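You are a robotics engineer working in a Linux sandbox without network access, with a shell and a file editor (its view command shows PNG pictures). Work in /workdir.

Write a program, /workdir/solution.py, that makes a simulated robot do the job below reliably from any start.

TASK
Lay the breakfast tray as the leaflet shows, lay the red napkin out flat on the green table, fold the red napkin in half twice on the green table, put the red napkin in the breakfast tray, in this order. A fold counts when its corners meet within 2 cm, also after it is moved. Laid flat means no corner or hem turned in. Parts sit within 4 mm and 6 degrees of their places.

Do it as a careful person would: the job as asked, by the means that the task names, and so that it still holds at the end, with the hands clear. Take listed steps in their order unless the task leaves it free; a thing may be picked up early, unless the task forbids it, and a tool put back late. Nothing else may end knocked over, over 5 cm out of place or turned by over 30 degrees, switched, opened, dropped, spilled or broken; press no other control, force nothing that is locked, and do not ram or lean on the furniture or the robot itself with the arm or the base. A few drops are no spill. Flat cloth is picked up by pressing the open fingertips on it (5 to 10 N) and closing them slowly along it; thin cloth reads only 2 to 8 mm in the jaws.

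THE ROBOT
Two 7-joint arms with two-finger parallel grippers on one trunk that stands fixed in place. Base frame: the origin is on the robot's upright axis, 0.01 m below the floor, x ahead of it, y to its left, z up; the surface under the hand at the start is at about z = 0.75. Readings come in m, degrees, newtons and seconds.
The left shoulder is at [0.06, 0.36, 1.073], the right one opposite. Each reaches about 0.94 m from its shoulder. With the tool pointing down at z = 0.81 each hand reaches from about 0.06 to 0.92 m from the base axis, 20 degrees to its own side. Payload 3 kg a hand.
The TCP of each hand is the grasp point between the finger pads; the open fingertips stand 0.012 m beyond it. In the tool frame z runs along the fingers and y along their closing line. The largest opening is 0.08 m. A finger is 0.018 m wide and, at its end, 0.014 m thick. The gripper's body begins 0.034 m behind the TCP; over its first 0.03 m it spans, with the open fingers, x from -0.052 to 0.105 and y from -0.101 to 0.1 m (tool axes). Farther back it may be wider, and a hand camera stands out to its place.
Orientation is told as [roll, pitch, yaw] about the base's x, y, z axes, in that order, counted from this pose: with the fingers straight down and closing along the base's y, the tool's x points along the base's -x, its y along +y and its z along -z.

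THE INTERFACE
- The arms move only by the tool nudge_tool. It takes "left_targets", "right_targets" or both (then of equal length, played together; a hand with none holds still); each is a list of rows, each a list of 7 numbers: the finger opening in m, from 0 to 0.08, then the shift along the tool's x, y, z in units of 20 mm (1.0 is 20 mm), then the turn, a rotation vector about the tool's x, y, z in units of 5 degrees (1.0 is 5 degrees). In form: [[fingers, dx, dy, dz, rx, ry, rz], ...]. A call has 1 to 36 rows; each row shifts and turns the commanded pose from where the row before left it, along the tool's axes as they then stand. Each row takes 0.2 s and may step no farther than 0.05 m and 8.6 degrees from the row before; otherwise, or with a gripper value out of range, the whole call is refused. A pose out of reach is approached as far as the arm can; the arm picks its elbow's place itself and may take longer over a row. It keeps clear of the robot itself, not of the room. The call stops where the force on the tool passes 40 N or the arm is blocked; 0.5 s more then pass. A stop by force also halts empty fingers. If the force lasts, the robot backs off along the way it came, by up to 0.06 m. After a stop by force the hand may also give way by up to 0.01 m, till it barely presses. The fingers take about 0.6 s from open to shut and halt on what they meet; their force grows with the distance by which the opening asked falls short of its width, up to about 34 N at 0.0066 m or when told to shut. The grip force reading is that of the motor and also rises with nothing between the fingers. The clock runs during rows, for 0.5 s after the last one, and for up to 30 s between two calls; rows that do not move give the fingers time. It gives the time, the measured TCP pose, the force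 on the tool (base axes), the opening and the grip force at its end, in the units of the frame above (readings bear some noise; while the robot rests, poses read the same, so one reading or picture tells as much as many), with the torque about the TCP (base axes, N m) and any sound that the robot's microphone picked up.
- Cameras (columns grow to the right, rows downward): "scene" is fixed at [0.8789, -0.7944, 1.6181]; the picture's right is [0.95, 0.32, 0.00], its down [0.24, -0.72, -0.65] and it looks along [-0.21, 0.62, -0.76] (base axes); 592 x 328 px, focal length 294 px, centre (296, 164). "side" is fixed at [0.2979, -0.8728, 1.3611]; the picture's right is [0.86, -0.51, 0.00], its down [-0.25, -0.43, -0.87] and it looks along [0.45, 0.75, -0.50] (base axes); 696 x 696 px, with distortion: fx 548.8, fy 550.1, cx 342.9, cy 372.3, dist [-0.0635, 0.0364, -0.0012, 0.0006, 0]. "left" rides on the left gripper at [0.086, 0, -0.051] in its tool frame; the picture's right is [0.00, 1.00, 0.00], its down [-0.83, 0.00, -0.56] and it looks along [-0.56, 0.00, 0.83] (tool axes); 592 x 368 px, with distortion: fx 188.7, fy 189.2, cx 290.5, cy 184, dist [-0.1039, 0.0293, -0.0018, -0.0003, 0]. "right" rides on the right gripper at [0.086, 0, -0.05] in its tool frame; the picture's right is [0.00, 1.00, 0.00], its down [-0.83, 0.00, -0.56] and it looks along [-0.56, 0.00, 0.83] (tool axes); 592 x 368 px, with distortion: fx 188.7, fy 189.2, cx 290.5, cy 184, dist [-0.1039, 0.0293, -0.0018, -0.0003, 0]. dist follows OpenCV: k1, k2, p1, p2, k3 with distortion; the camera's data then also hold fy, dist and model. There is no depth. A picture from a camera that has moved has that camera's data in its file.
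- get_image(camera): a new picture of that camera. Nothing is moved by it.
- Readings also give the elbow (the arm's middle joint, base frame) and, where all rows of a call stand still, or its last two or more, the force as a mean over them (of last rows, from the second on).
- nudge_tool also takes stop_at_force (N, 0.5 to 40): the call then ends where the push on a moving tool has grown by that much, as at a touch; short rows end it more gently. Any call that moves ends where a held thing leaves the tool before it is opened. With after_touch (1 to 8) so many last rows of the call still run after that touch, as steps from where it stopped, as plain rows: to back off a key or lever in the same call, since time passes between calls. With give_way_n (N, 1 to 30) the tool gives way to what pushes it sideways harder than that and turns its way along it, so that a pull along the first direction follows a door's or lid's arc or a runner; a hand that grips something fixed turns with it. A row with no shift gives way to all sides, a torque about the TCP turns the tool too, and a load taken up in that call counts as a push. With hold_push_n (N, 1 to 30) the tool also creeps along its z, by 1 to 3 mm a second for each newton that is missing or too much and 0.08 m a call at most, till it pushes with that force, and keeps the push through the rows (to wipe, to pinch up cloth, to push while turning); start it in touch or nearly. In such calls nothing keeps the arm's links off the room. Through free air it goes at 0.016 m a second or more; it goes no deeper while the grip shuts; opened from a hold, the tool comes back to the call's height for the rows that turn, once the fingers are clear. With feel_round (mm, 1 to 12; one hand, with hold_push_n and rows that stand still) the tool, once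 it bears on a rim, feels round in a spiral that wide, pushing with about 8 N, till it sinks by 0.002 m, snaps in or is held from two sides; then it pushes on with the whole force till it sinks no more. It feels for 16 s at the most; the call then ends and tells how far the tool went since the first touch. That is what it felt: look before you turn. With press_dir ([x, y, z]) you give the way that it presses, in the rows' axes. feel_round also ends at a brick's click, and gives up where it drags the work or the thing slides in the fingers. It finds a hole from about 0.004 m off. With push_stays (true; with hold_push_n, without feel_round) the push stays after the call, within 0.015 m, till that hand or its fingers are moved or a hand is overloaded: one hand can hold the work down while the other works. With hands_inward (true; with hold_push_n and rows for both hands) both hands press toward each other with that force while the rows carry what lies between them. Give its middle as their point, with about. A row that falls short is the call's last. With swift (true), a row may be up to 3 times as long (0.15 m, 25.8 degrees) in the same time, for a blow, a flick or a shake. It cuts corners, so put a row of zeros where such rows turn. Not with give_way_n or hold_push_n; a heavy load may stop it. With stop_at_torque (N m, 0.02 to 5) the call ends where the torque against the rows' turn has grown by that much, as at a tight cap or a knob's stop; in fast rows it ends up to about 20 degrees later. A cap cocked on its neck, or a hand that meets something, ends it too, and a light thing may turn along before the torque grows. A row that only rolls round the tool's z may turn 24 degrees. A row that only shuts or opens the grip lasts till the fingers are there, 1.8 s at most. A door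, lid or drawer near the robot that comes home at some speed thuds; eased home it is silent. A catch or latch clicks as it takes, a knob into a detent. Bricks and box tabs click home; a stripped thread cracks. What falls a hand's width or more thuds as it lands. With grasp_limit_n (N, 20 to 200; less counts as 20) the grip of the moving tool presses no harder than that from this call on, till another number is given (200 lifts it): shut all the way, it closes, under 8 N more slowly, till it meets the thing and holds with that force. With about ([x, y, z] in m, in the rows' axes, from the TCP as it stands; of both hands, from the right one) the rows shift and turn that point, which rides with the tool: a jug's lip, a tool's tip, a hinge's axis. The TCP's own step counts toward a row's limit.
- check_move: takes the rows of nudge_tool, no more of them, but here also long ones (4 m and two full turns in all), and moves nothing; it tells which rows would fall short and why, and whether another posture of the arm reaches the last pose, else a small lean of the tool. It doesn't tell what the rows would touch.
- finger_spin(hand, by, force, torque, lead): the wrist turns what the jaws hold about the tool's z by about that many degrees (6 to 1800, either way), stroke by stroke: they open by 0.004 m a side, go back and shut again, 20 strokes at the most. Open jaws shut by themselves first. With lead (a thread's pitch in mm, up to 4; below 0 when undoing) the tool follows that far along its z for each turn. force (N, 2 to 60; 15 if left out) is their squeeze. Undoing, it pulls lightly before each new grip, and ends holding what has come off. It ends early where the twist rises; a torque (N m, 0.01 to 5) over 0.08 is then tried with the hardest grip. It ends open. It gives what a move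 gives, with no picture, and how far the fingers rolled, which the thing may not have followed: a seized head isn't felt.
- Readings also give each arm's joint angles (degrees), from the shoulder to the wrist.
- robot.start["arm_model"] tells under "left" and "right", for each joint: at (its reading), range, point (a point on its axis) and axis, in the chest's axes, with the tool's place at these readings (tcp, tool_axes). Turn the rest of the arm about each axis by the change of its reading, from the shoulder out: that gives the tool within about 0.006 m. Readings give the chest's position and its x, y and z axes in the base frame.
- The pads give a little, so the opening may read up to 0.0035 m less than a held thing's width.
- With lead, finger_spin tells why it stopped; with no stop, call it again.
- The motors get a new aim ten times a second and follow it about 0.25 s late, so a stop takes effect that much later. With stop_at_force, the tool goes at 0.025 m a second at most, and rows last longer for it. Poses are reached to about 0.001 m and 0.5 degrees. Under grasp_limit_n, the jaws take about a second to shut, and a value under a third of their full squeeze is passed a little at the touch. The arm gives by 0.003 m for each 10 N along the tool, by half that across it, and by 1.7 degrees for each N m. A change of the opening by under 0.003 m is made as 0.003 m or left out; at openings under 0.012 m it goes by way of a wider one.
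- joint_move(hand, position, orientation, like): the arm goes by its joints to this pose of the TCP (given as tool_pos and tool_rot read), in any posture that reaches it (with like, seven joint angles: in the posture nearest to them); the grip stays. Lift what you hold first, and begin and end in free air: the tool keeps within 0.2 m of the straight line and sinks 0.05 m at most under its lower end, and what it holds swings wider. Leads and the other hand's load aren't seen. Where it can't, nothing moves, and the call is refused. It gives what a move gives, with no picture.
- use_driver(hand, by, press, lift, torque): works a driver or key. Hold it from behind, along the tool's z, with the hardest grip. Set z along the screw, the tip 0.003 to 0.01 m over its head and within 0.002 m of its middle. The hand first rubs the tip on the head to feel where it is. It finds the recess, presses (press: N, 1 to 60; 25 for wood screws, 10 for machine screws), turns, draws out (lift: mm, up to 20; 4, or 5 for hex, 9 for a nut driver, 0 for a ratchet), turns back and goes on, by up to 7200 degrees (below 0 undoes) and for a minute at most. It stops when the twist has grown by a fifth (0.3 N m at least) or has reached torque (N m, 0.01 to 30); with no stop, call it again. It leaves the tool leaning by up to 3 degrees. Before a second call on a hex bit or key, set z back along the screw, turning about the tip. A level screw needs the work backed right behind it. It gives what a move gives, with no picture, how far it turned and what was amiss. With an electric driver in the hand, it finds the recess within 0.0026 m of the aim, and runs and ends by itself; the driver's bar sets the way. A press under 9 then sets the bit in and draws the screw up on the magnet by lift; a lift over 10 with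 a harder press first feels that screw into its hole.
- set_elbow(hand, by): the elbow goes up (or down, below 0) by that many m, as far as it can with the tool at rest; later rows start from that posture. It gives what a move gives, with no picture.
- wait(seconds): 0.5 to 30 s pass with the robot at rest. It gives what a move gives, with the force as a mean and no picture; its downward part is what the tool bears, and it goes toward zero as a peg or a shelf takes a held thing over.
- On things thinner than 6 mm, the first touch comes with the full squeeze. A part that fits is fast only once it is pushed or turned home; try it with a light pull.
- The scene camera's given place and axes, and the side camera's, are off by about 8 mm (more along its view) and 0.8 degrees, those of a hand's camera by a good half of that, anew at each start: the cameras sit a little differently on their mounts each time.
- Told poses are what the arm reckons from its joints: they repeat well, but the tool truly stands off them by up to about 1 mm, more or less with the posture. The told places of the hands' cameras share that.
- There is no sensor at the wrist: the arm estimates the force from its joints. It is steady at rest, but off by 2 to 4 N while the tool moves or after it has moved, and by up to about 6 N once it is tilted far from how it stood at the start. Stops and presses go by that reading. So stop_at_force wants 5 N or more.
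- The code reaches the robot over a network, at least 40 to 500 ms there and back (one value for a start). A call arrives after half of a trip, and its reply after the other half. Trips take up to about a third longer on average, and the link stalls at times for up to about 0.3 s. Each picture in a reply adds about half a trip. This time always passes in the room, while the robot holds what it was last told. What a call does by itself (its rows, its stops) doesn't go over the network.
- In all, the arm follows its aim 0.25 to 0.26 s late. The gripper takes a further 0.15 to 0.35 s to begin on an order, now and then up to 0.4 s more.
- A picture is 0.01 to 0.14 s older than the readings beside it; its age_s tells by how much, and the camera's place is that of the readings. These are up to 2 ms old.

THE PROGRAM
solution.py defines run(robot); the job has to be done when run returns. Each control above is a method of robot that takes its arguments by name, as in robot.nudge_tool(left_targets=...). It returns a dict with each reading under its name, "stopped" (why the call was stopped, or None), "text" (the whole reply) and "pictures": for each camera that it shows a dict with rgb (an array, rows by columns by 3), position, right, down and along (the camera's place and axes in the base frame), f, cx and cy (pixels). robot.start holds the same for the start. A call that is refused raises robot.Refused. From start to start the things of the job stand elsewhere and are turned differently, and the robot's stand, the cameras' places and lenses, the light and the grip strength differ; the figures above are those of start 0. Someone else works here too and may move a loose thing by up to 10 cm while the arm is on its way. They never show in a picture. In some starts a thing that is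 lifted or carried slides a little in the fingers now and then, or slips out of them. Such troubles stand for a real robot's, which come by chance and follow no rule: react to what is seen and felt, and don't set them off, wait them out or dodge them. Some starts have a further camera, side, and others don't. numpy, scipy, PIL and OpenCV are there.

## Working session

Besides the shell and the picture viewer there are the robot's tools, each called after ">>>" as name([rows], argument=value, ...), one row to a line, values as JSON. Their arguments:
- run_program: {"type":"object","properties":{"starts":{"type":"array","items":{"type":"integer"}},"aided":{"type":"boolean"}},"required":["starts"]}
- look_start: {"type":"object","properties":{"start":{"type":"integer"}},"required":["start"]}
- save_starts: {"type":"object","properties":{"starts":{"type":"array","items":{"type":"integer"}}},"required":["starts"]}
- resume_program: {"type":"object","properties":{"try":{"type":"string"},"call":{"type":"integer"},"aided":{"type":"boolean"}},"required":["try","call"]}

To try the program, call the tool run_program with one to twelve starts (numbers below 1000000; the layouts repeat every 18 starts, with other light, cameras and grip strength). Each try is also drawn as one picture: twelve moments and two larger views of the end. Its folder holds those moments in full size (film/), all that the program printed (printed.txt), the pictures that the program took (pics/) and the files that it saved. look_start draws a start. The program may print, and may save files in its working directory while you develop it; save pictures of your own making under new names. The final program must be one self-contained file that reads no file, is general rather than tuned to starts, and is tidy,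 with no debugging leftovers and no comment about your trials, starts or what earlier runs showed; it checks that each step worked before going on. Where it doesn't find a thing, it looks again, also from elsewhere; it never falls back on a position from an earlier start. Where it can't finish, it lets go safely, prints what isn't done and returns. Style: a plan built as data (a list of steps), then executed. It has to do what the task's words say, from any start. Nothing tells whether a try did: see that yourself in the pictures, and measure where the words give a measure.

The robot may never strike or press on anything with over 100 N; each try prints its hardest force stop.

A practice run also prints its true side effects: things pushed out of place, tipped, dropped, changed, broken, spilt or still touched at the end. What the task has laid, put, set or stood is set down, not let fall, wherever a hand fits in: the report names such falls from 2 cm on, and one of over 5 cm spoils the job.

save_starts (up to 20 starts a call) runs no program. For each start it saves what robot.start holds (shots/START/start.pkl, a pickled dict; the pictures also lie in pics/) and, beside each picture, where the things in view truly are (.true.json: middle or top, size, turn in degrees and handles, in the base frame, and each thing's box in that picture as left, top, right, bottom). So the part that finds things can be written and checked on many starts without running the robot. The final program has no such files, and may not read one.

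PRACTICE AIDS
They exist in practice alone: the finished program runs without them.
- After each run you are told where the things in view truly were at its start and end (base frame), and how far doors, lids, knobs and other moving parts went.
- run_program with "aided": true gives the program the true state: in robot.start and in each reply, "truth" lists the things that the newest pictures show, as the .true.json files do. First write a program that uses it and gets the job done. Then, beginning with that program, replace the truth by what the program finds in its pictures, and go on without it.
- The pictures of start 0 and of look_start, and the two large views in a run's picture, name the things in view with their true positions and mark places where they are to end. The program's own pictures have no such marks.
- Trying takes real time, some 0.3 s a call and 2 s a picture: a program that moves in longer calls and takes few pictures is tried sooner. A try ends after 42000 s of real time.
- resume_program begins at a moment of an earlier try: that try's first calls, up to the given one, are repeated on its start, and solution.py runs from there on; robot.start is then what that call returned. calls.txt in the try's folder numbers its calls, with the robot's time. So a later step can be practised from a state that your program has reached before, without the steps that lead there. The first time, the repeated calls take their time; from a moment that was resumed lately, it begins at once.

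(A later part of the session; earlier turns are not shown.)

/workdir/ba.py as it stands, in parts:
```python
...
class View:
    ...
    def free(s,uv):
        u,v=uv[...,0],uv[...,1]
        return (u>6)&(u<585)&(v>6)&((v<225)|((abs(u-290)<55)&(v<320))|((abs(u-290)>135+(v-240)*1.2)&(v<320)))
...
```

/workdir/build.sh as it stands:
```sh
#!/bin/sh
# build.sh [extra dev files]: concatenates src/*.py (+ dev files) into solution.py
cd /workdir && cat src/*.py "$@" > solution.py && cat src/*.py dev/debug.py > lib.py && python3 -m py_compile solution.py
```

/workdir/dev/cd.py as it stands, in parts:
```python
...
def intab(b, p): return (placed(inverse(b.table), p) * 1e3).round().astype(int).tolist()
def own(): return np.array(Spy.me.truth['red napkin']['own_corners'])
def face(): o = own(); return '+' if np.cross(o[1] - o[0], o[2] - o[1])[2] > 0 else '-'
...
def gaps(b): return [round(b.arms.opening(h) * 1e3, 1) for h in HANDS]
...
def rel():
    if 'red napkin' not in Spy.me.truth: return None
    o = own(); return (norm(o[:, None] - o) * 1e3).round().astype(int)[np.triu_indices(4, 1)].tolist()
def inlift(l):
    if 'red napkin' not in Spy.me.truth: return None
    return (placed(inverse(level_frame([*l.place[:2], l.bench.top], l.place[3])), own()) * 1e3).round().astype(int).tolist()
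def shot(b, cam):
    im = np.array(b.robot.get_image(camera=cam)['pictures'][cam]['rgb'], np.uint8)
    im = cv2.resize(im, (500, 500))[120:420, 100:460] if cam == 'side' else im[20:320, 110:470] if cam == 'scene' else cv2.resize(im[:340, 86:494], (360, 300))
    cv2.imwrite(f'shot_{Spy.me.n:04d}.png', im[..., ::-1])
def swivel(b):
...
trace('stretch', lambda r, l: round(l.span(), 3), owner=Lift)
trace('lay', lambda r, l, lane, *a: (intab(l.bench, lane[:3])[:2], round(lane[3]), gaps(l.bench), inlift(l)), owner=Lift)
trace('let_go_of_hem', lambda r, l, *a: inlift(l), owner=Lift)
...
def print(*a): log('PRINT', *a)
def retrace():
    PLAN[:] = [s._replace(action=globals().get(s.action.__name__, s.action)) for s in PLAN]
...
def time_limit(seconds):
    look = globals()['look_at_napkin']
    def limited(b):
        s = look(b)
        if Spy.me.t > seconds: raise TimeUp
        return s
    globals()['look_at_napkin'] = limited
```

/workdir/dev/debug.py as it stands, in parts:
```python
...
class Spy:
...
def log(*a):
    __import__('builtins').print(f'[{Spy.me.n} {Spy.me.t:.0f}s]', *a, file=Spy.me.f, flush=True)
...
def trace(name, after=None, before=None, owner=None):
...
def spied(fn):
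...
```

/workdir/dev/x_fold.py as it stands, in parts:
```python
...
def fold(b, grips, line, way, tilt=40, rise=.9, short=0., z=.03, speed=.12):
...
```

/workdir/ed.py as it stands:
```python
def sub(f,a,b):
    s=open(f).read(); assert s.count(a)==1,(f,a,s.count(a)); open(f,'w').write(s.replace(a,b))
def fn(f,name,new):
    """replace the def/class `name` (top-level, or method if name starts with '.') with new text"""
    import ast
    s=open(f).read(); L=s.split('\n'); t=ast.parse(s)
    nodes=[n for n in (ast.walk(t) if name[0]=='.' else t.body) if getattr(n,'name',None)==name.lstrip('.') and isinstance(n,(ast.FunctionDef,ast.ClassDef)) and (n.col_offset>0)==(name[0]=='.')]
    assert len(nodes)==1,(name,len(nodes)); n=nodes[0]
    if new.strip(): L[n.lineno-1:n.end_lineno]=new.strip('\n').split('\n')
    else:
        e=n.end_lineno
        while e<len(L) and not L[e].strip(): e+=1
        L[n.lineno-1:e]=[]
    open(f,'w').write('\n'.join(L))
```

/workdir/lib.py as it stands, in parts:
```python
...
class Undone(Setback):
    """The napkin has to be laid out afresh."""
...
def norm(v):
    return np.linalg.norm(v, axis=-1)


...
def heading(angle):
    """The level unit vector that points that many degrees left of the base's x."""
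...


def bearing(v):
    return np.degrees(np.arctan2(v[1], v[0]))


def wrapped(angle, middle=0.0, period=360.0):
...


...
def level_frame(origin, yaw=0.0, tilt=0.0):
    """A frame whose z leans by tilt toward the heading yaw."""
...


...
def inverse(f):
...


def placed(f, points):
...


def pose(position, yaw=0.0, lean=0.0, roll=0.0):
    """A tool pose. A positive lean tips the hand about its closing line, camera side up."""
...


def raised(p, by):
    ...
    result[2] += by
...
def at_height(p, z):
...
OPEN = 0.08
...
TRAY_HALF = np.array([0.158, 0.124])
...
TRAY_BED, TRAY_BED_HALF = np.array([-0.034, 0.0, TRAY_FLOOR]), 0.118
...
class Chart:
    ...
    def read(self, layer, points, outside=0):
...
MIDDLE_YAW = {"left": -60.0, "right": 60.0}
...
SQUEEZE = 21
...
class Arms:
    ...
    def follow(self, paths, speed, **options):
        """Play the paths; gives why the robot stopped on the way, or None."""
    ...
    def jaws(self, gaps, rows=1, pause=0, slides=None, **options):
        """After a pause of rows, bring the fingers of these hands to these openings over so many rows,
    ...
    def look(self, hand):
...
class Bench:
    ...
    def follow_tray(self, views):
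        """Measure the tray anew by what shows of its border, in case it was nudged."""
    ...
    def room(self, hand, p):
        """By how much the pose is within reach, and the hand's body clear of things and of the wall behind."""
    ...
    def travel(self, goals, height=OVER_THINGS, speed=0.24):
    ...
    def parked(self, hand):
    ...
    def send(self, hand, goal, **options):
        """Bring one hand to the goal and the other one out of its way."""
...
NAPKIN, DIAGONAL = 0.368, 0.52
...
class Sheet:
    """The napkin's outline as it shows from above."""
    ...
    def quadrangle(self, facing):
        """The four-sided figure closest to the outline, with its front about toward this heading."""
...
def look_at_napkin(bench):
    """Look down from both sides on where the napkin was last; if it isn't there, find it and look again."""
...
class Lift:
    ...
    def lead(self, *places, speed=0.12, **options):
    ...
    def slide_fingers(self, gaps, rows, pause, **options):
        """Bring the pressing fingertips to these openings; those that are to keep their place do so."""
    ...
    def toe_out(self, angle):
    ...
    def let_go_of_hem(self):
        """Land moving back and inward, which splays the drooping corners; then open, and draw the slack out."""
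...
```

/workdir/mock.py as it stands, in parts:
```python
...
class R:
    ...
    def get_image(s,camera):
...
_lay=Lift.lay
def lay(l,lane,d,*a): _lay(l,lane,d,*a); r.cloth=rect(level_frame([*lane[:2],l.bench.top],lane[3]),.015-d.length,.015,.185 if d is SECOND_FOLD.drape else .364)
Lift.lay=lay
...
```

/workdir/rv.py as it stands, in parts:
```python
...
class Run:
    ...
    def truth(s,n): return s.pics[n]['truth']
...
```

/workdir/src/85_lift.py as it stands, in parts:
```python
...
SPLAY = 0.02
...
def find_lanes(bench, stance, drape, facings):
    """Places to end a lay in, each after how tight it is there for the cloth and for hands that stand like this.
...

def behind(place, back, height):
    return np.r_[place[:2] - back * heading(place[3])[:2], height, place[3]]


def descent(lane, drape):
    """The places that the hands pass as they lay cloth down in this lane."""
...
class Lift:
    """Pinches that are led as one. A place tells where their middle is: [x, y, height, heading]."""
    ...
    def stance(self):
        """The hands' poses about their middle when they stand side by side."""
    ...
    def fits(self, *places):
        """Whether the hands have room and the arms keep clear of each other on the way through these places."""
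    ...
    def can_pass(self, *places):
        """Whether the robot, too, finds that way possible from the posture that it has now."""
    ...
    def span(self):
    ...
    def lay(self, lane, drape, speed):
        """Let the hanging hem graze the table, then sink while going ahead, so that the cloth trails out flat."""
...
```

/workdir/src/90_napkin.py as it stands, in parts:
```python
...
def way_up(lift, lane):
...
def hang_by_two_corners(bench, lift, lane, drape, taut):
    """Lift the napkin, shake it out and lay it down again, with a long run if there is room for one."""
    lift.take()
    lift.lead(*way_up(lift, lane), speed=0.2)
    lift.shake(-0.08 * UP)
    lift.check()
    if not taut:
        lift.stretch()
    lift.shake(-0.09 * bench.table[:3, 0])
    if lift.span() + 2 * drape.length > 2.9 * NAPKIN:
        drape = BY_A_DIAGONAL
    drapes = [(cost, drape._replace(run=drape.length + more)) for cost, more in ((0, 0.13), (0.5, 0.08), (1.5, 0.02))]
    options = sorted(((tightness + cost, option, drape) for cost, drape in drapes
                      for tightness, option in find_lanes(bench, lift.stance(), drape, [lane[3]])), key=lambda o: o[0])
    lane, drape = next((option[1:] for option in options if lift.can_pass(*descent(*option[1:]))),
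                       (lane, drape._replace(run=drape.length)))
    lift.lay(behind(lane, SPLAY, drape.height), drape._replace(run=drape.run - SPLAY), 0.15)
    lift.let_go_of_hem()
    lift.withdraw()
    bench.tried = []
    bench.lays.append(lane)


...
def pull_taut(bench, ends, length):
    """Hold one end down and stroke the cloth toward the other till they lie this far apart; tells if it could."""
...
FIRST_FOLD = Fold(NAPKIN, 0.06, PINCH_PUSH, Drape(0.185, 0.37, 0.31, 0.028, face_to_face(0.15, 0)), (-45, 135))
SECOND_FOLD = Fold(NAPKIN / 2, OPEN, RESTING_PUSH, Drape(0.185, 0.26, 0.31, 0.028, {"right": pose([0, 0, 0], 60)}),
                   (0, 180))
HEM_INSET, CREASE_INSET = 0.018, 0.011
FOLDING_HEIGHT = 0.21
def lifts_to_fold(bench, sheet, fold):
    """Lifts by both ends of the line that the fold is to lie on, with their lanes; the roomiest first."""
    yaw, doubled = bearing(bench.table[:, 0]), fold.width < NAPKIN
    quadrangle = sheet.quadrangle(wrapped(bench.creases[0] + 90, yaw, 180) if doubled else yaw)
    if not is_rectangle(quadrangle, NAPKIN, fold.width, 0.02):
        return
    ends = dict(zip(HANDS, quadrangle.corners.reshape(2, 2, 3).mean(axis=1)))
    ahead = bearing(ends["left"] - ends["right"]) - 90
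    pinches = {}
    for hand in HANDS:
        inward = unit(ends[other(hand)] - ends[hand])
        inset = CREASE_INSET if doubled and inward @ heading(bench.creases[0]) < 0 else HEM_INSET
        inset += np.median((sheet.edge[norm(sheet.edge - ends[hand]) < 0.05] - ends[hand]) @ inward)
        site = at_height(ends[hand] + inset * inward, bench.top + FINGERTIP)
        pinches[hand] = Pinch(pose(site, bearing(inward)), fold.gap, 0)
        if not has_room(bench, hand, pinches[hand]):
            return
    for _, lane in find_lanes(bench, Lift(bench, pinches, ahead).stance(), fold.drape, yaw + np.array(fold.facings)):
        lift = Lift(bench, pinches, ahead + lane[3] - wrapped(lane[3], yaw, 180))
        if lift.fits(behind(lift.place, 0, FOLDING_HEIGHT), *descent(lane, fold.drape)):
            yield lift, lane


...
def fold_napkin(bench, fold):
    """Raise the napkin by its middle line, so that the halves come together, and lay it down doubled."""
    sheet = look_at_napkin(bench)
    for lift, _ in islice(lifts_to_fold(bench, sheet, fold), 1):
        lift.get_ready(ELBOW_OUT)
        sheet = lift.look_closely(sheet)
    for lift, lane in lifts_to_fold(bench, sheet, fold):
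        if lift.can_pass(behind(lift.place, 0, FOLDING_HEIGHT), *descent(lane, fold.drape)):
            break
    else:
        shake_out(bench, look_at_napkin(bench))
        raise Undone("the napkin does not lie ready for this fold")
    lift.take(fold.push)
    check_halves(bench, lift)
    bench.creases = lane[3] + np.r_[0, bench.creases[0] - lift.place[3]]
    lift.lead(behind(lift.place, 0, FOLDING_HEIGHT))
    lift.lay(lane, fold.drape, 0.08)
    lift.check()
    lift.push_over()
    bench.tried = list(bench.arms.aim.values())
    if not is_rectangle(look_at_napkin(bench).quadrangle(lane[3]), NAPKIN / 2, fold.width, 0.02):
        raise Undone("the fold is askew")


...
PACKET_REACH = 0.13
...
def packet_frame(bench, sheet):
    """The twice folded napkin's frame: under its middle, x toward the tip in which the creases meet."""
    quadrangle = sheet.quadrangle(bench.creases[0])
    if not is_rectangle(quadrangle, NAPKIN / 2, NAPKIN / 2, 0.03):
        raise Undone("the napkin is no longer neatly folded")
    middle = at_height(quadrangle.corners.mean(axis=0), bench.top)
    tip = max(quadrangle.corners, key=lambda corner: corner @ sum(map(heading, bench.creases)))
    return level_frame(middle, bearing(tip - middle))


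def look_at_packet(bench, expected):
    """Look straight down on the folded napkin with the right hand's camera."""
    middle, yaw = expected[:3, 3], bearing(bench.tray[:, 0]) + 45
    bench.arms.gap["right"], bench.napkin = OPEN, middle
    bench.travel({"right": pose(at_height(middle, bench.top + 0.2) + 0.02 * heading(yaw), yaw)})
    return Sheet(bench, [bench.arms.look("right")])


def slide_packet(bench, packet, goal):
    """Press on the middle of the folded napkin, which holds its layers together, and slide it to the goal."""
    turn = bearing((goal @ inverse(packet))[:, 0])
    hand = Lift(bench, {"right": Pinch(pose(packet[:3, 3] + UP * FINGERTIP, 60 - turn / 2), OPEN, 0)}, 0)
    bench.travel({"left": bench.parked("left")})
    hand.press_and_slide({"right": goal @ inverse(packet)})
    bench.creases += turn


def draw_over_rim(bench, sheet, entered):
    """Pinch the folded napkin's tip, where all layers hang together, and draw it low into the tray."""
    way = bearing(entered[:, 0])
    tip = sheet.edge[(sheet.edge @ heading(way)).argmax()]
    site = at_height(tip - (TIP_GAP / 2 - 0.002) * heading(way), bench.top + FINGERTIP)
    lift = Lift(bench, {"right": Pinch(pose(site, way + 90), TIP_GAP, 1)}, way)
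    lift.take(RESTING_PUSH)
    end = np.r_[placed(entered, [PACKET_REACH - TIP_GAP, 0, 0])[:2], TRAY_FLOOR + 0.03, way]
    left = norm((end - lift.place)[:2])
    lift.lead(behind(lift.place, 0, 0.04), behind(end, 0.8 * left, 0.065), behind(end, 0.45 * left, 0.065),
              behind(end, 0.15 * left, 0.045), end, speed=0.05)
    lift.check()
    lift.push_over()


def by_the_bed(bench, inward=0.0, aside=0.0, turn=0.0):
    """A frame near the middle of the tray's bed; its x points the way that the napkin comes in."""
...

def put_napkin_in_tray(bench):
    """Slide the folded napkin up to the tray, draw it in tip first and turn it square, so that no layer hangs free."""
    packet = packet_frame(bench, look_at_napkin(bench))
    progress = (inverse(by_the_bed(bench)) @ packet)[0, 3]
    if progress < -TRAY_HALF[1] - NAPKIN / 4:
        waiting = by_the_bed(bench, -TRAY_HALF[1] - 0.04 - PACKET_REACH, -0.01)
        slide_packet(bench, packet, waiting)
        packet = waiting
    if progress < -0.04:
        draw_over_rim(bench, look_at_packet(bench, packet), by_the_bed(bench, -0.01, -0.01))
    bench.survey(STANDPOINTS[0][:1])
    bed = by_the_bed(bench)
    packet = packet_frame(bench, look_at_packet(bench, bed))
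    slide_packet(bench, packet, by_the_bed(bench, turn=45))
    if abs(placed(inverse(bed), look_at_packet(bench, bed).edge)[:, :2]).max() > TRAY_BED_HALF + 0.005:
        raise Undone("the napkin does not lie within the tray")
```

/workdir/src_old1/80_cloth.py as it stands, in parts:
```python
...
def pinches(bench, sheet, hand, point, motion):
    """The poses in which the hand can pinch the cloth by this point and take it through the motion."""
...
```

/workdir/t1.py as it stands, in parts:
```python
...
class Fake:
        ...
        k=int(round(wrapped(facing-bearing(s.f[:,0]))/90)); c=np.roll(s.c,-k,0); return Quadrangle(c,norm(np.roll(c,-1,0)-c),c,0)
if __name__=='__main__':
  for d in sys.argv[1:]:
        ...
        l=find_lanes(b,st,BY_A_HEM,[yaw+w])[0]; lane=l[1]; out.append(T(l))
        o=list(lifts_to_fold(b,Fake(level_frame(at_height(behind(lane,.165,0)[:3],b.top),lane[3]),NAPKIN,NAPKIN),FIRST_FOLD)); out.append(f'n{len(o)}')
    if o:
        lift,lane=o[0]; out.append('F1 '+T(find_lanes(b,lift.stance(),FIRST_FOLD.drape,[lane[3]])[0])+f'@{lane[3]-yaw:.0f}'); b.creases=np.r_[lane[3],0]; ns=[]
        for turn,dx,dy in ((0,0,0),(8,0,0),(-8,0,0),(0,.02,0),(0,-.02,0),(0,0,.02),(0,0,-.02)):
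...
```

```bash
cd /workdir && python3 - <<'E'
from ed import *
f='src/85_lift.py'
sub(f,'''def behind(place''','''def ways_to_lay(bench, stance, drape, facings):
    """Lanes with their drapes, the best first. A long run is worth some tightness: it opens curled corners."""
    drapes = [(cost, drape._replace(run=drape.length + more)) for cost, more in ((0, 0.13), (0.5, 0.08), (1.5, 0.03))]
    options = [(tightness + cost, lane, drape) for cost, drape in drapes
               for tightness, lane in find_lanes(bench, stance, drape, facings)]
    return [option[1:] for option in sorted(options, key=lambda option: option[0])]


def behind(place''')
f='src/90_napkin.py'
s=open(f).read(); a=s.index('    drapes = [(cost'); b=s.index('    lift.lay(behind(lane, SPLAY')
s=s[:a]+'''    ways = (way for way in ways_to_lay(bench, lift.stance(), drape, [lane[3]]) if lift.can_pass(*descent(*way)))
    lane, drape = next(ways, (lane, drape._replace(run=drape.length)))
'''+s[b:]; open(f,'w').write(s)
sub(f,'''    for _, lane in find_lanes(bench, Lift(bench, pinches, ahead).stance(), fold.drape, yaw + np.array(fold.facings)):
        lift = Lift(bench, pinches, ahead + lane[3] - wrapped(lane[3], yaw, 180))
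        if lift.fits(behind(lift.place, 0, FOLDING_HEIGHT), *descent(lane, fold.drape)):
            yield lift, lane
''','''    stance = Lift(bench, pinches, ahead).stance()
    for lane, drape in ways_to_lay(bench, stance, fold.drape, yaw + np.array(fold.facings)):
        lift = Lift(bench, pinches, ahead + lane[3] - wrapped(lane[3], yaw, 180))
        if lift.fits(behind(lift.place, 0, FOLDING_HEIGHT), *descent(lane, drape)):
            yield lift, lane, drape
''')
sub(f,'for lift, _ in islice(lifts_to_fold','for lift, *_ in islice(lifts_to_fold')
sub(f,'''    for lift, lane in lifts_to_fold(bench, sheet, fold):
        if lift.can_pass(behind(lift.place, 0, FOLDING_HEIGHT), *descent(lane, fold.drape)):''','''    for lift, lane, drape in lifts_to_fold(bench, sheet, fold):
        if lift.can_pass(behind(lift.place, 0, FOLDING_HEIGHT), *descent(lane, drape)):''')
sub(f,'lift.lay(lane, fold.drape, 0.08)','lift.lay(lane, drape, 0.08)')
sub('t1.py',"lift,lane=o[0]; out.append('F1 '+T(find_lanes(b,lift.stance(),FIRST_FOLD.drape,","lift,lane,dr=o[0]; out.append(f'F1 run{dr.run:.2f}'+T(find_lanes(b,lift.stance(),dr,")
sub('t1.py',"out.append(f'n{len(o)}')","out.append(f'n{len(o)}'); c=Fake(level_frame(at_height(behind(lane,.165,0)[:3],b.top),lane[3]),NAPKIN,NAPKIN).c; out.append(str([pull_taut(b,c[k::2],.54) for k in (0,1)]))")
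sub('t1.py',"if __name__","Lift.get_ready=lambda *a:None; Lift.press_and_slide=lambda l,m:print('   ',round(l.span(),3),[(round(p.pose[5]),round(p.pose[4])) for p in l.pinches.values()],end='')\nif __name__")
E
./build.sh && (OMP_NUM_THREADS=1 python3 t1.py 051_start{1,20,3} >/tmp/a & OMP_NUM_THREADS=1 python3 t1.py 051_start{28,31,35} > /tmp/b; wait; cat /tmp/a /tmp/b) 2>&1 | tail -14; sed -n 1,200p src/70_parts.py
```

```text
    0.431 [(-78, 0), (102, 0)]    0.446 [(102, 24), (-78, 0)]    0.446 [(-78, 0), (102, 0)]    0.416 [(57, 0), (-78, 0)]1 [ 0.66 -0.17] 12 [ 4 16]1.4 n18 [True, True] [-17  22]1.0 n18 [True, True] F1 run0.32[-14  28]0.1@135 F2 [-15  18]0.0@180 [18, 18, 18, 18, 18, 18, 18]
    0.446 [(-80, 0), (100, 0)]    0.401 [(10, -3), (-80, 0)]    0.446 [(-80, 0), (100, 0)]    0.341 [(55, 3), (-80, 0)]20 [ 0.64 -0.01] 10 [4 7]0.7 n18 [True, True] [-19  16]4.2 n18 [True, True] F1 run0.32[-3  2]0.1@-45 F2 [-7  6]0.0@0 [18, 18, 17, 18, 17, 18, 17]
    0.416 [(-87, 0), (93, 0)]    0.386 [(3, -6), (-87, 0)]    0.446 [(-87, 0), (93, 0)]    0.386 [(48, 3), (-87, 0)]3 [ 0.6  -0.07] 3 [4 9]1.1 n18 [True, True] [-15  19]1.1 n18 [True, True] F1 run0.32[-2  3]0.1@-45 F2 [-4  8]0.0@0 [17, 17, 17, 17, 17, 17, 17]
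    0.431 [(-92, 0), (88, 0)]    0.371 [(88, 6), (-92, 0)]    0.431 [(-92, 0), (88, 0)]    0.386 [(88, 21), (-92, 0)]28 [ 0.56 -0.34] -2 [15 27]4.9 n18 [True, True] [-18  27]5.0 n18 [True, True] F1 run0.27[ 5 18]0.2@-45 F2 [-13  30]0.1@180 [18, 18, 18, 18, 18, 18, 18]
    0.446 [(-86, 0), (94, 0)]    0.431 [(94, -6), (-86, 0)]    0.446 [(-86, 0), (94, 9)]    0.446 [(94, -3), (-86, 0)]31 [0.72 0.07] 4 [ 3 10]1.0 n11 [True, True] [-29   8]3.4 n0 [True, True]
    0.446 [(-82, 0), (98, 0)]    0.416 [(53, -6), (-82, 0)]    0.446 [(-82, 0), (98, 0)]    0.416 [(53, -3), (-82, 0)]35 [0.76 0.07] 8 [3 3]1.3 n15 [True, True] [-31   3]1.4 n15 [True, True] F1 run0.32[-6  0]0.7@-45 F2 [-10   1]0.0@0 [18, 15, 18, 14, 18, 15, 18]
# ---------------------------------------------------------------- laying the tray

# A grasp is a way to have a part in the fingers: the hand's lean against the part's axis,
# where along that axis the fingers grip, and how far short of it they stay.
Grasp = namedtuple("Grasp", "slant along short")
Hold = namedtuple("Hold", "cost pose")
Transfer = namedtuple("Transfer", "cost hand take give goal")
SLANTS = range(-140, 160, 5)
EGG_IN_CUP = 0.038
HOVER = 0.075
SLACK, SNUG, SHALLOW = 0.02, 0.009, 0.009
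LIKELY = 0.2


def is_upright(where):
    return where[2, 2] > 0.7


def grasps(part, slants=SLANTS, makeshifts=False):
    """Grasps near the part's top; the makeshifts, for a part that lies badly, are near its foot or shallow."""
    grips = product((part.grip, -part.grip), (0, SHALLOW)) if makeshifts else [(part.grip, 0)]
    return [Grasp(slant, *grip) for grip, slant in product(grips, slants)]


def places_to_search(bench, on_tray_too):
    """Patches of ground round whatever looks neither like the table, the napkin nor the tray."""
    chart = bench.chart
    things = chart.closest["foreign"] & (chart.distance_to(bench.tall | bench.on_tray) > 0.008)
    if on_tray_too:
        things |= bench.on_tray & ~chart.closest["wood"] & ~chart.closest["red"]
    free = np.all([norm((chart.points - bench.parts[part][:3, 3])[..., :2]) > 0.034 for part in bench.laid], axis=0)
    ground = chart.points + UP * bench.ground[..., None]
    places = [ground[free & (chart.distance_to(patch) < 0.018)] for patch in patches(chart.opened(things, 0.007))]
    return [spots for spots in places if len(spots)][:12]


def note_parts(bench, found):
    """Take up the parts just found. Any other one counts as still there unless its place is bare or taken."""
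    for part, where in list(bench.parts.items()):
        taken = any(norm(its_frame[:2, 3] - where[:2, 3]) < 0.03 for its_frame in found.values())
        if part not in bench.laid and (taken or bench.chart.read(bench.chart.bare, where[:3, 3])):
            del bench.parts[part]
    bench.parts.update(found)


def locate(bench, part):
    """Find the part: from further standpoints, lying down and on the tray if need be."""
    loose = [p for p in PARTS if p not in bench.laid]
    for standpoints, least in zip(STANDPOINTS, (0.29, 0.25, LIKELY)):
        bench.survey(standpoints)
        for anywhere in (False, True):
            found = find_parts(bench.views, places_to_search(bench, anywhere), loose, least, anywhere)
            note_parts(bench, found)
            if part in found and (anywhere or len(found) == len(loose)):
                return
    raise Setback(f"the {part.name} is nowhere to be seen")


def is_covered(bench, part):
    """Whether the napkin hides some of the part from every side."""
    colours = [view.colours(placed(bench.parts[part], 0.8 * part.skin)) for view in bench.views]
    return min((c["red"].mean() for c in colours if c["seen"].mean() > 0.9), default=0) > 0.04


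def hold_cost(bench, hand, part, where, p, slack):
    """How awkward it is to have the part in the fingers in this pose; infinite if it can't be done."""
    ease = min(bench.arms.ease(hand, p), bench.arms.ease(hand, raised(p, HOVER)))
    if ease < 0:
        return np.inf
    tool, chart = tool_frame(p), bench.chart
    body = placed(tool, HAND_BODY) - 0.004 * UP
    tips = placed(tool, np.vstack([finger_points(2 * part.radius + s) for s in (0, slack)]))
    whole = np.vstack([body, tips])
    if bench.clearance(whole) < 0.0005 or placed(inverse(tool) @ where, part.skin)[:, 2].min() < -PALM:
        return np.inf
    return (sum(bench.clearance(whole, berth) < 0.0005 for berth in (1, 2))
            + 2 * (bench.clearance(placed(tool, LINE_OF_SIGHT)) < 0)
            + 100 * max(0.006 - bench.clearance(body), 0) + 30 * max(0.03 - ease, 0)
            + 6 * chart.read(chart.cloth, tips).mean() ** 0.5
            + 2 * (chart.read(chart.cloth, body) * (body[:, 2] < bench.top + HEAP)).mean() ** 0.5
            + abs(p[4]) / 25 + abs(p[5] - MIDDLE_YAW[hand] / 2) / 300 + 2 * bench.times_tried(p))


def holds(bench, hand, part, where, choice, slack):
    """For each grasp of the choice, the best pose in which the hand fits round the part in this frame."""
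    if is_upright(where):
        sides = [(yaw, 0.0) for yaw in bearing(bench.tray[:, 0]) + np.arange(0, 360, 15)]
    else:
        sides = [(bearing(where[:, 2]), part.lying[0]), (bearing(where[:, 2]) + 180, -part.lying[0])]
    best = {}
    for (yaw, tilt), grasp in product(sides, choice):
        if -50 <= grasp.slant + tilt <= 65:
            p = bench.arms.unwound(hand, pose(placed(where, grasp.along * UP), yaw, grasp.slant + tilt))
            p[:3] = placed(tool_frame(p), -grasp.short * UP)
            cost = hold_cost(bench, hand, part, where, p, slack) + 2 * (grasp.along < 0) + 3 * (grasp.short > 0)
            if cost < (best[grasp].cost if grasp in best else np.inf):
                best[grasp] = Hold(cost, p)
    return best


def cheapest(hand, takes, gives, goal):
    return min((Transfer(takes[grasp].cost + gives[grasp].cost, hand, takes[grasp].pose, gives[grasp].pose, goal)
                for grasp in takes if grasp in gives), key=lambda transfer: transfer.cost, default=None)


def free_spots(bench, part):
    """Bare places on the table that both hands reach, the roomiest first."""
    chart = bench.chart
    taken = np.pad(((bench.heights[0] > 0) | chart.cloth)[1:-1, 1:-1], 1, constant_values=True)
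    room, points = chart.distance_to(taken)[::6, ::6], chart.points[::6, ::6]
    roomy = room > part.radius + 0.015
    merits = [min(r, 0.09, *(2 * bench.arms.ease(hand, pose(p + UP * 0.04)) for hand in HANDS))
              - 0.02 * norm(p - bench.tray[:3, 3]) for r, p in zip(room[roomy], points[roomy])]
    spots = []
    for p in points[roomy][np.argsort(merits)[::-1]]:
        if all(norm(p - q) > 0.05 for q in spots):
            spots.append(p)
    return spots[:10]


def relays(bench, part, takes, stops, finals):
    """Transfers to those of the stops from which the part can be brought on into one of the final holds."""
    for stop in stops:
        onward = [cheapest(hand, holds(bench, hand, part, stop, finals[hand], SLACK), finals[hand], None)
                  for hand in HANDS]
        for hand in HANDS if any(onward) else ():
            choice = sorted(takes[hand], key=lambda grasp: takes[hand][grasp].cost)
            if is_upright(stop) == is_upright(bench.parts[part]):
                choice = choice[:4]
            first = cheapest(hand, takes[hand], holds(bench, hand, part, stop, choice, SLACK), stop)
            if first:
                yield first._replace(cost=first.cost + min(t.cost for t in onward if t) + 1)


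def plan_transfer(bench, part, goal):
    """The next move of the part: to the goal, else to a spot from which it can be taken on; or None."""
    bench.note_heights(without=part)
    where = bench.parts[part]
    takes, finals = ({hand: holds(bench, hand, part, *wanted) for hand in HANDS}
                     for wanted in ((where, grasps(part, makeshifts=not is_upright(where)), SLACK),
                                    (goal, grasps(part, SLANTS if part is EGG else [0]), SNUG)))
    options = list(filter(None, (cheapest(hand, takes[hand], finals[hand], goal) for hand in HANDS)))
    if any(takes.values()) and not any(option.cost < (9 if part is EGG else 4) for option in options):
        spots = free_spots(bench, part)
        standing = [on_surface(part, spot) for spot in spots]
        lying = [on_surface(part, spot, direction) for spot in spots for direction in range(0, 360, 30)]
        options += relays(bench, part, takes, lying if part is EGG else standing, finals)
        if standing and not options:
            stood_up = {hand: holds(bench, hand, part, standing[0], grasps(part), SLACK) for hand in HANDS}
            options += relays(bench, part, takes, lying, stood_up)
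    return min(options, key=lambda transfer: transfer.cost, default=None)


def close_in(bench, hand, part, take):
    """Hover over the part till it is seen to stay where it is expected; gives the pose to take it in."""
    arms = bench.arms
    planned = bench.parts[part]
    arms.gap[hand] = 2 * part.radius + SLACK
    bench.send(hand, raised(take, HOVER))
    for looks in range(4):
        view, before = arms.look(hand), bench.parts[part]
        _, where = best_shift([view], part.outline, before, square_of_shifts(0.015, 0.001))
        where = refined([view], part.outline, where, [0.004, 0.004, 0, 0, 0, 0 if is_upright(where) else 20], (3, 2, 2))
        if likeness([view], part, where) < LIKELY or norm(where[:3, 3] - planned[:3, 3]) > 0.014:
            raise Setback(f"the {part.name} is no longer where it was")
        bench.parts[part] = where
        if looks and norm(where[:3, 3] - before[:3, 3]) < 0.002:
            turn = 0 if is_upright(where) else wrapped(bearing(where[:, 2]) - bearing(planned[:, 2]))
            return carried(take, level_frame(where[:3, 3], turn) @ level_frame(-planned[:3, 3]))
    raise Setback(f"the {part.name} does not keep still")


def pick_up(bench, hand, part, take):
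    """Grip the part; gives its frame in the tool's."""
    arms = bench.arms
    bench.tried.append(take)
    take = close_in(bench, hand, part, take)
    where = bench.parts[part]
    along = placed(inverse(where), take[:3])[2]
    arms.go(hand, at_height(take, placed(where, part.skin)[:, 2].max() + FINGERTIP + 0.006))
    if arms.touch(hand, take, 9, 0.025):
        raise Setback(f"the hand met something on its way down to the {part.name}")
    if abs(arms.shut(hand) - part.width_at(along) + 0.001) > 0.005:
        raise Setback(f"the fingers did not close on the {part.name}")
    bench.tried = []
    view = arms.look(hand)
    across = view.tool[:3, 1]
    where = shifted(where, np.r_[across * ((view.tool[:3, 3] - placed(where, along * UP)) @ across), 0, 0, 0])
    _, where = best_shift([view], part.outline, where, square_of_shifts(0.005, 0.0005))
    where = refined([view], part.outline, where, [0.002, 0.002, 0, 0, 0, 0 if is_upright(where) else 2])
    return inverse(view.tool) @ where


def check_hold(bench, hand, part, held, view):
    """The part's frame in the tool's, measured anew if it has slid in the fingers."""
    if bench.arms.opening(hand) < 0.015:
        raise Setback(f"the {part.name} slipped out of the fingers")
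    tool = view.tool
    slides = square_of_shifts(0.012, 0.001)[:, [0, 2, 1]] @ tool[:3, :3].T
    _, where = best_shift([view], part.outline, tool @ held, slides)
```

```bash
cd /workdir && python3 - <<'E'
from ed import *
f='src/90_napkin.py'
fn(f,'look_at_packet','''
def look_down(bench, where):
    """Look straight down on this frame with the right hand's camera."""
    yaw = bearing(bench.tray[:, 0]) + 45
    bench.arms.gap["right"] = OPEN
    bench.send("right", pose(at_height(where[:3, 3], bench.top + 0.2) + 0.02 * heading(yaw), yaw))
    return [bench.arms.look("right")]
''')
sub(f,'''    bench.travel({"left": bench.parked("left")})
''','')
fn(f,'put_napkin_in_tray','''
def put_napkin_in_tray(bench):
    """Slide the folded napkin up to the tray, draw it in tip first and turn it square, so that no layer hangs free."""
    packet = packet_frame(bench, look_at_napkin(bench))
    bench.follow_tray(look_down(bench, by_the_bed(bench)))
    progress = (inverse(by_the_bed(bench)) @ packet)[0, 3]
    if progress < -TRAY_HALF[1] - NAPKIN / 4:
        waiting = by_the_bed(bench, -TRAY_HALF[1] - 0.04 - PACKET_REACH, -0.01)
        slide_packet(bench, packet, waiting)
        packet = waiting
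    if progress < -0.04:
        draw_over_rim(bench, Sheet(bench, look_down(bench, packet)), by_the_bed(bench, -0.01, -0.01))
    for _ in range(3):
        sheet = Sheet(bench, look_down(bench, by_the_bed(bench)))
        bench.follow_tray(sheet.views)
        packet = packet_frame(bench, sheet)
        if abs(placed(inverse(by_the_bed(bench)), sheet.edge)[:, :2]).max() < TRAY_BED_HALF:
            return
        slide_packet(bench, packet, by_the_bed(bench, turn=45))
    raise Undone("the napkin does not lie within the tray")
''')
sub(f,'''    middle = at_height(quadrangle.corners.mean(axis=0), bench.top)
''','''    middle = bench.napkin = at_height(quadrangle.corners.mean(axis=0), bench.top)
''')
E
cat > dev/r3.py <<'E'
import random
pick = random.SystemRandom().choice
def inframe(f): return (placed(inverse(f), own()) * 1e3).round().astype(int).tolist()
def zoom(b, cam):
    im = np.array(b.robot.get_image(camera=cam)['pictures'][cam]['rgb'], np.float32)[70:330, 134:446]
    im = 255 * np.clip(im / np.percentile(im, 99), 0, 1) ** .7
    cv2.imwrite(f'shot_{Spy.me.n:04d}.png', cv2.resize(im, (360, 300), interpolation=cv2.INTER_CUBIC).clip(0, 255).astype(np.uint8)[..., ::-1])
def check_halves(b, l):
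    log('F1', inlift(l), gaps(b))
    l.lead(behind(l.place, 0, .05), speed=.08); zoom(b, 'left'); zoom(b, 'right'); log('HALF', inlift(l), l.place.tolist())
    l.lead(behind(l.place, 0, .21)); log('HANG', inlift(l), gaps(b))
_app = Lift.approach
def _app2(l):
    _app(l)
    if MODE: log('F0', inlift(l))
Lift.approach = _app2
MODE = []
_close = Lift.close
def _close2(l, push):
    if MODE != ['B']: return _close(l, push)
    a = l.arms
    l.slide_fingers(dict.fromkeys(l.pinches, .005), 14, 7, hold_push_n=push, grasp_limit_n=200); log('CLOSED', gaps(l.bench))
    a.jaws(dict.fromkeys(l.pinches, 0.0), grasp_limit_n=SQUEEZE)
    a.follow({h: [raised(a.aim[h], 0.008)] for h in l.pinches}, 0.02)
Lift.close = _close2
def kshot(b):
    k = own().mean(axis=0); c = np.array(Spy.me.truth['red napkin']['centre']); yaw = bearing(c - k)
    for y in (yaw, yaw + 180):
        for h in ('right', 'left'):
            p = pose(at_height(k, b.top + .06) + .02 * heading(y), y)
            if abs(wrapped(y - MIDDLE_YAW[h])) < 105 and b.room(h, p) > 0:
                b.arms.gap[h] = OPEN; b.send(h, p); zoom(b, h); log('KSHOT', 'in' if y > yaw else 'out', rel()); break
_fold = fold_napkin
def fold_napkin(b, fold):
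    globals()['HEM_INSET'] = .018; MODE[:] = ['A']
    if fold.width < NAPKIN:
        fold = fold._replace(gap=pick([.08, .08, .062])); MODE[:] = [pick('AB')]; globals()['HEM_INSET'] = .026
    log('FOLD', 1 + (fold.width < NAPKIN), fold.gap, MODE[0])
    try: _fold(b, fold)
    finally: log('FOLDED', rel()); MODE[:] = []
    if fold.width < NAPKIN: Sheet(b, look_down(b, level_frame(b.napkin))); log('DOWN', rel()); kshot(b)
_put = put_napkin_in_tray
def put_napkin_in_tray(b):
    _put(b); kshot(b); log('CYCLE', rel()); raise Undone('again')
trace('slide_packet', lambda r, b, p, g: (inframe(g), rel()))
trace('draw_over_rim', lambda r, b, s, g: (inframe(g), rel()))
trace('pull_taut', lambda r, b, e, l: (r, round(1e3 * (l - norm(e[0] - e[1]))), rel()))
_hang = hang_by_two_corners
def hang_by_two_corners(b, l, lane, drape, taut):
    toe = pick([0, 45]) if taut else 0; MODE[:] = []
    if toe:
        l.toe_out(toe); place = l.place; l.place = way_up(l, lane)[1]
        if not l.fits(*descent(lane, drape._replace(run=drape.length))): toe = 0
        l.toe_out(-45); l.place = place
    if toe:
        def shake(s):
            if s[2]: l.toe_out(toe); l.lead(l.place)
            Lift.shake(l, s)
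        def let_go(): l.toe_out(-toe); Lift.let_go_of_hem(l)
        l.shake, l.let_go_of_hem = shake, let_go
    log('HANG2', 'toe' if toe else 'taut' if taut else 'slack', round(lane[3])); _hang(b, l, lane, drape, taut)
time_limit(1900); retrace()
_fh = free_hands
def free_hands(b):
    _fh(b)
    if Spy.me.t > 1950: raise TimeUp
run = spied(run)
E
python3 - <<'E'
from ed import *
sub('dev/cd.py',"trace('lay', lambda r, l, lane, *a: (intab(l.bench, lane[:3])[:2], round(lane[3]),","trace('lay', lambda r, l, lane, d, *a: (intab(l.bench, lane[:3])[:2], round(lane[3]), 'run%d' % round(1e3 * (d.run - d.length)),")
sub('mock.py',".185 if d is SECOND_FOLD.drape else .364",".185 if d.width==SECOND_FOLD.drape.width else .364")
E
./build.sh dev/debug.py dev/cd.py dev/r3.py && time OMP_NUM_THREADS=1 python3 mock.py; cat sq.py
```

```text
[197 0s] PRINT put the napkin in the tray: again
[364 0s] PRINT lay the napkin out flat: the napkin does not lie flat
[367 0s] PRINT not done: lay the napkin out flat
[367 0s] PRINT not done: fold the napkin in half
[367 0s] PRINT not done: fold the napkin in half again
[367 0s] PRINT not done: put the napkin in the tray
[367 0s] END real 87
"""sequence of napkin actions per start: sq.py RUN"""
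import re,glob,sys
for f in sorted(glob.glob(f'runs/{sys.argv[1]}_start*/log.txt'),key=lambda s:int(s.split('start')[1].split('/')[0])):
    out=[]; want=False; last=''
    for l in open(f):
        m=re.match(r'\[(\d+) (\d+)s\] (.*)',l)
        if not m: continue
        n,t,x=m.groups()
        if x.startswith('HANG2'): w=x.split(); out.append(f'{n}'+w[1][0].upper()+('v' if int(w[2])>90 else '^'))
        elif x.startswith('PINCH') and 'MISS' in x: out.append('x'+x[6])
        elif x.startswith('lay '):
            want=True
            if re.search(r'(79|80)\.\d',x): out.append('one')
        elif x.startswith('sheet') and want: out.append('='+x.split(']],')[1].split(',')[0].strip()[1:]); want=False
        elif x.startswith('FOLD '): w=x.split(); out.append(f'| {n}F{w[1]}'+(f'p{w[3]}' if w[1]=='2' else '')); last=w[1]
        elif x.startswith('FOLDED'): r=sorted(eval(x[7:])); out.append(str(r[:2] if last=='1' else r[-1:]).replace(' ',''))
        elif x.startswith('CYCLE'): out.append(f'DONE{max(eval(x[6:]))}@{t}')
        elif x.startswith('PRINT') and 'napkin' in x.split(':')[0] and not any(k in x for k in('did not catch','again','nowhere')) or 'askew' in x and 'PRINT' in x or 'ready' in x and 'PRINT' in x: out.append('<'+' '.join(x.split()[-2:])[:14]+'>')
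    print(f.split('start')[1].split('/')[0]+':',' '.join(out).replace(' =','='))
real	1m27.094s
user	1m26.872s
sys	0m0.554s
```

```bash
cd /workdir && ls && wc -l src/* dev/* solution.py && cat dev/r3.py
```

```text
J.pkl
__pycache__
ba.pkl
ba.py
build.sh
cc.py
dev
ed.py
ex.sh
fv.py
lay.py
lg.sh
lib.py
ln.sh
mock.py
mont.py
nl.sh
pad.py
pad2.py
pics
runs
rv.py
sh.py
shots
solution.py
sq.py
src
src_old1
src_old2
src_old3
src_old4
src_old5
src_old6
start0
sv.py
t1.py
t10.py
t11.py
t12.py
t13.py
t14.py
t2.py
t3.py
t4.py
t5.py
t6.py
t7.py
t8.py
t9.py
t_list.py
tc.py
tops.py
tv1.py
tv2.py
tv3.py
tv4.py
tv5.py
vis.py
   130 src/10_base.py
   129 src/20_shapes.py
   179 src/30_view.py
   179 src/40_world.py
   161 src/50_arms.py
   169 src/60_bench.py
   335 src/70_parts.py
   134 src/80_cloth.py
   254 src/85_lift.py
   346 src/90_napkin.py
    57 src/95_plan.py
    60 dev/base0.py
    87 dev/cd.py
    65 dev/debug.py
    24 dev/e1.py
    19 dev/e2.py
    20 dev/e3.py
    19 dev/e4.py
     4 dev/e5.py
     6 dev/e6.py
   101 dev/e7.py
    49 dev/e8.py
   157 dev/e9.py
    73 dev/fx.py
     0 dev/queue.json
    12 dev/r1.py
     6 dev/r2.py
    67 dev/r3.py
    36 dev/x.py
    21 dev/x_fold.py
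  2292 solution.py
  5191 total
import random
pick = random.SystemRandom().choice
def inframe(f): return (placed(inverse(f), own()) * 1e3).round().astype(int).tolist()
def zoom(b, cam):
    im = np.array(b.robot.get_image(camera=cam)['pictures'][cam]['rgb'], np.float32)[70:330, 134:446]
    im = 255 * np.clip(im / np.percentile(im, 99), 0, 1) ** .7
    cv2.imwrite(f'shot_{Spy.me.n:04d}.png', cv2.resize(im, (360, 300), interpolation=cv2.INTER_CUBIC).clip(0, 255).astype(np.uint8)[..., ::-1])
def check_halves(b, l):
    log('F1', inlift(l), gaps(b))
    l.lead(behind(l.place, 0, .05), speed=.08); zoom(b, 'left'); zoom(b, 'right'); log('HALF', inlift(l), l.place.tolist())
    l.lead(behind(l.place, 0, .21)); log('HANG', inlift(l), gaps(b))
_app = Lift.approach
def _app2(l):
    _app(l)
    if MODE: log('F0', inlift(l))
Lift.approach = _app2
MODE = []
_close = Lift.close
def _close2(l, push):
    if MODE != ['B']: return _close(l, push)
    a = l.arms
    l.slide_fingers(dict.fromkeys(l.pinches, .005), 14, 7, hold_push_n=push, grasp_limit_n=200); log('CLOSED', gaps(l.bench))
    a.jaws(dict.fromkeys(l.pinches, 0.0), grasp_limit_n=SQUEEZE)
    a.follow({h: [raised(a.aim[h], 0.008)] for h in l.pinches}, 0.02)
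Lift.close = _close2
def kshot(b):
    k = own().mean(axis=0); c = np.array(Spy.me.truth['red napkin']['centre']); yaw = bearing(c - k)
    for y in (yaw, yaw + 180):
        for h in ('right', 'left'):
            p = pose(at_height(k, b.top + .06) + .02 * heading(y), y)
            if abs(wrapped(y - MIDDLE_YAW[h])) < 105 and b.room(h, p) > 0:
                b.arms.gap[h] = OPEN; b.send(h, p); zoom(b, h); log('KSHOT', 'in' if y > yaw else 'out', rel()); break
_fold = fold_napkin
def fold_napkin(b, fold):
    globals()['HEM_INSET'] = .018; MODE[:] = ['A']
    if fold.width < NAPKIN:
        fold = fold._replace(gap=pick([.08, .08, .062])); MODE[:] = [pick('AB')]; globals()['HEM_INSET'] = .026
    log('FOLD', 1 + (fold.width < NAPKIN), fold.gap, MODE[0])
    try: _fold(b, fold)
    finally: log('FOLDED', rel()); MODE[:] = []
    if fold.width < NAPKIN: Sheet(b, look_down(b, level_frame(b.napkin))); log('DOWN', rel()); kshot(b)
_put = put_napkin_in_tray
def put_napkin_in_tray(b):
    _put(b); kshot(b); log('CYCLE', rel()); raise Undone('again')
trace('slide_packet', lambda r, b, p, g: (inframe(g), rel()))
trace('draw_over_rim', lambda r, b, s, g: (inframe(g), rel()))
trace('pull_taut', lambda r, b, e, l: (r, round(1e3 * (l - norm(e[0] - e[1]))), rel()))
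_hang = hang_by_two_corners
def hang_by_two_corners(b, l, lane, drape, taut):
    toe = pick([0, 45]) if taut else 0; MODE[:] = []
    if toe:
        l.toe_out(toe); place = l.place; l.place = way_up(l, lane)[1]
        if not l.fits(*descent(lane, drape._replace(run=drape.length))): toe = 0
        l.toe_out(-45); l.place = place
    if toe:
        def shake(s):
            if s[2]: l.toe_out(toe); l.lead(l.place)
            Lift.shake(l, s)
        def let_go(): l.toe_out(-toe); Lift.let_go_of_hem(l)
        l.shake, l.let_go_of_hem = shake, let_go
    log('HANG2', 'toe' if toe else 'taut' if taut else 'slack', round(lane[3])); _hang(b, l, lane, drape, taut)
time_limit(1900); retrace()
_fh = free_hands
def free_hands(b):
    _fh(b)
    if Spy.me.t > 1950: raise TimeUp
run = spied(run)
```

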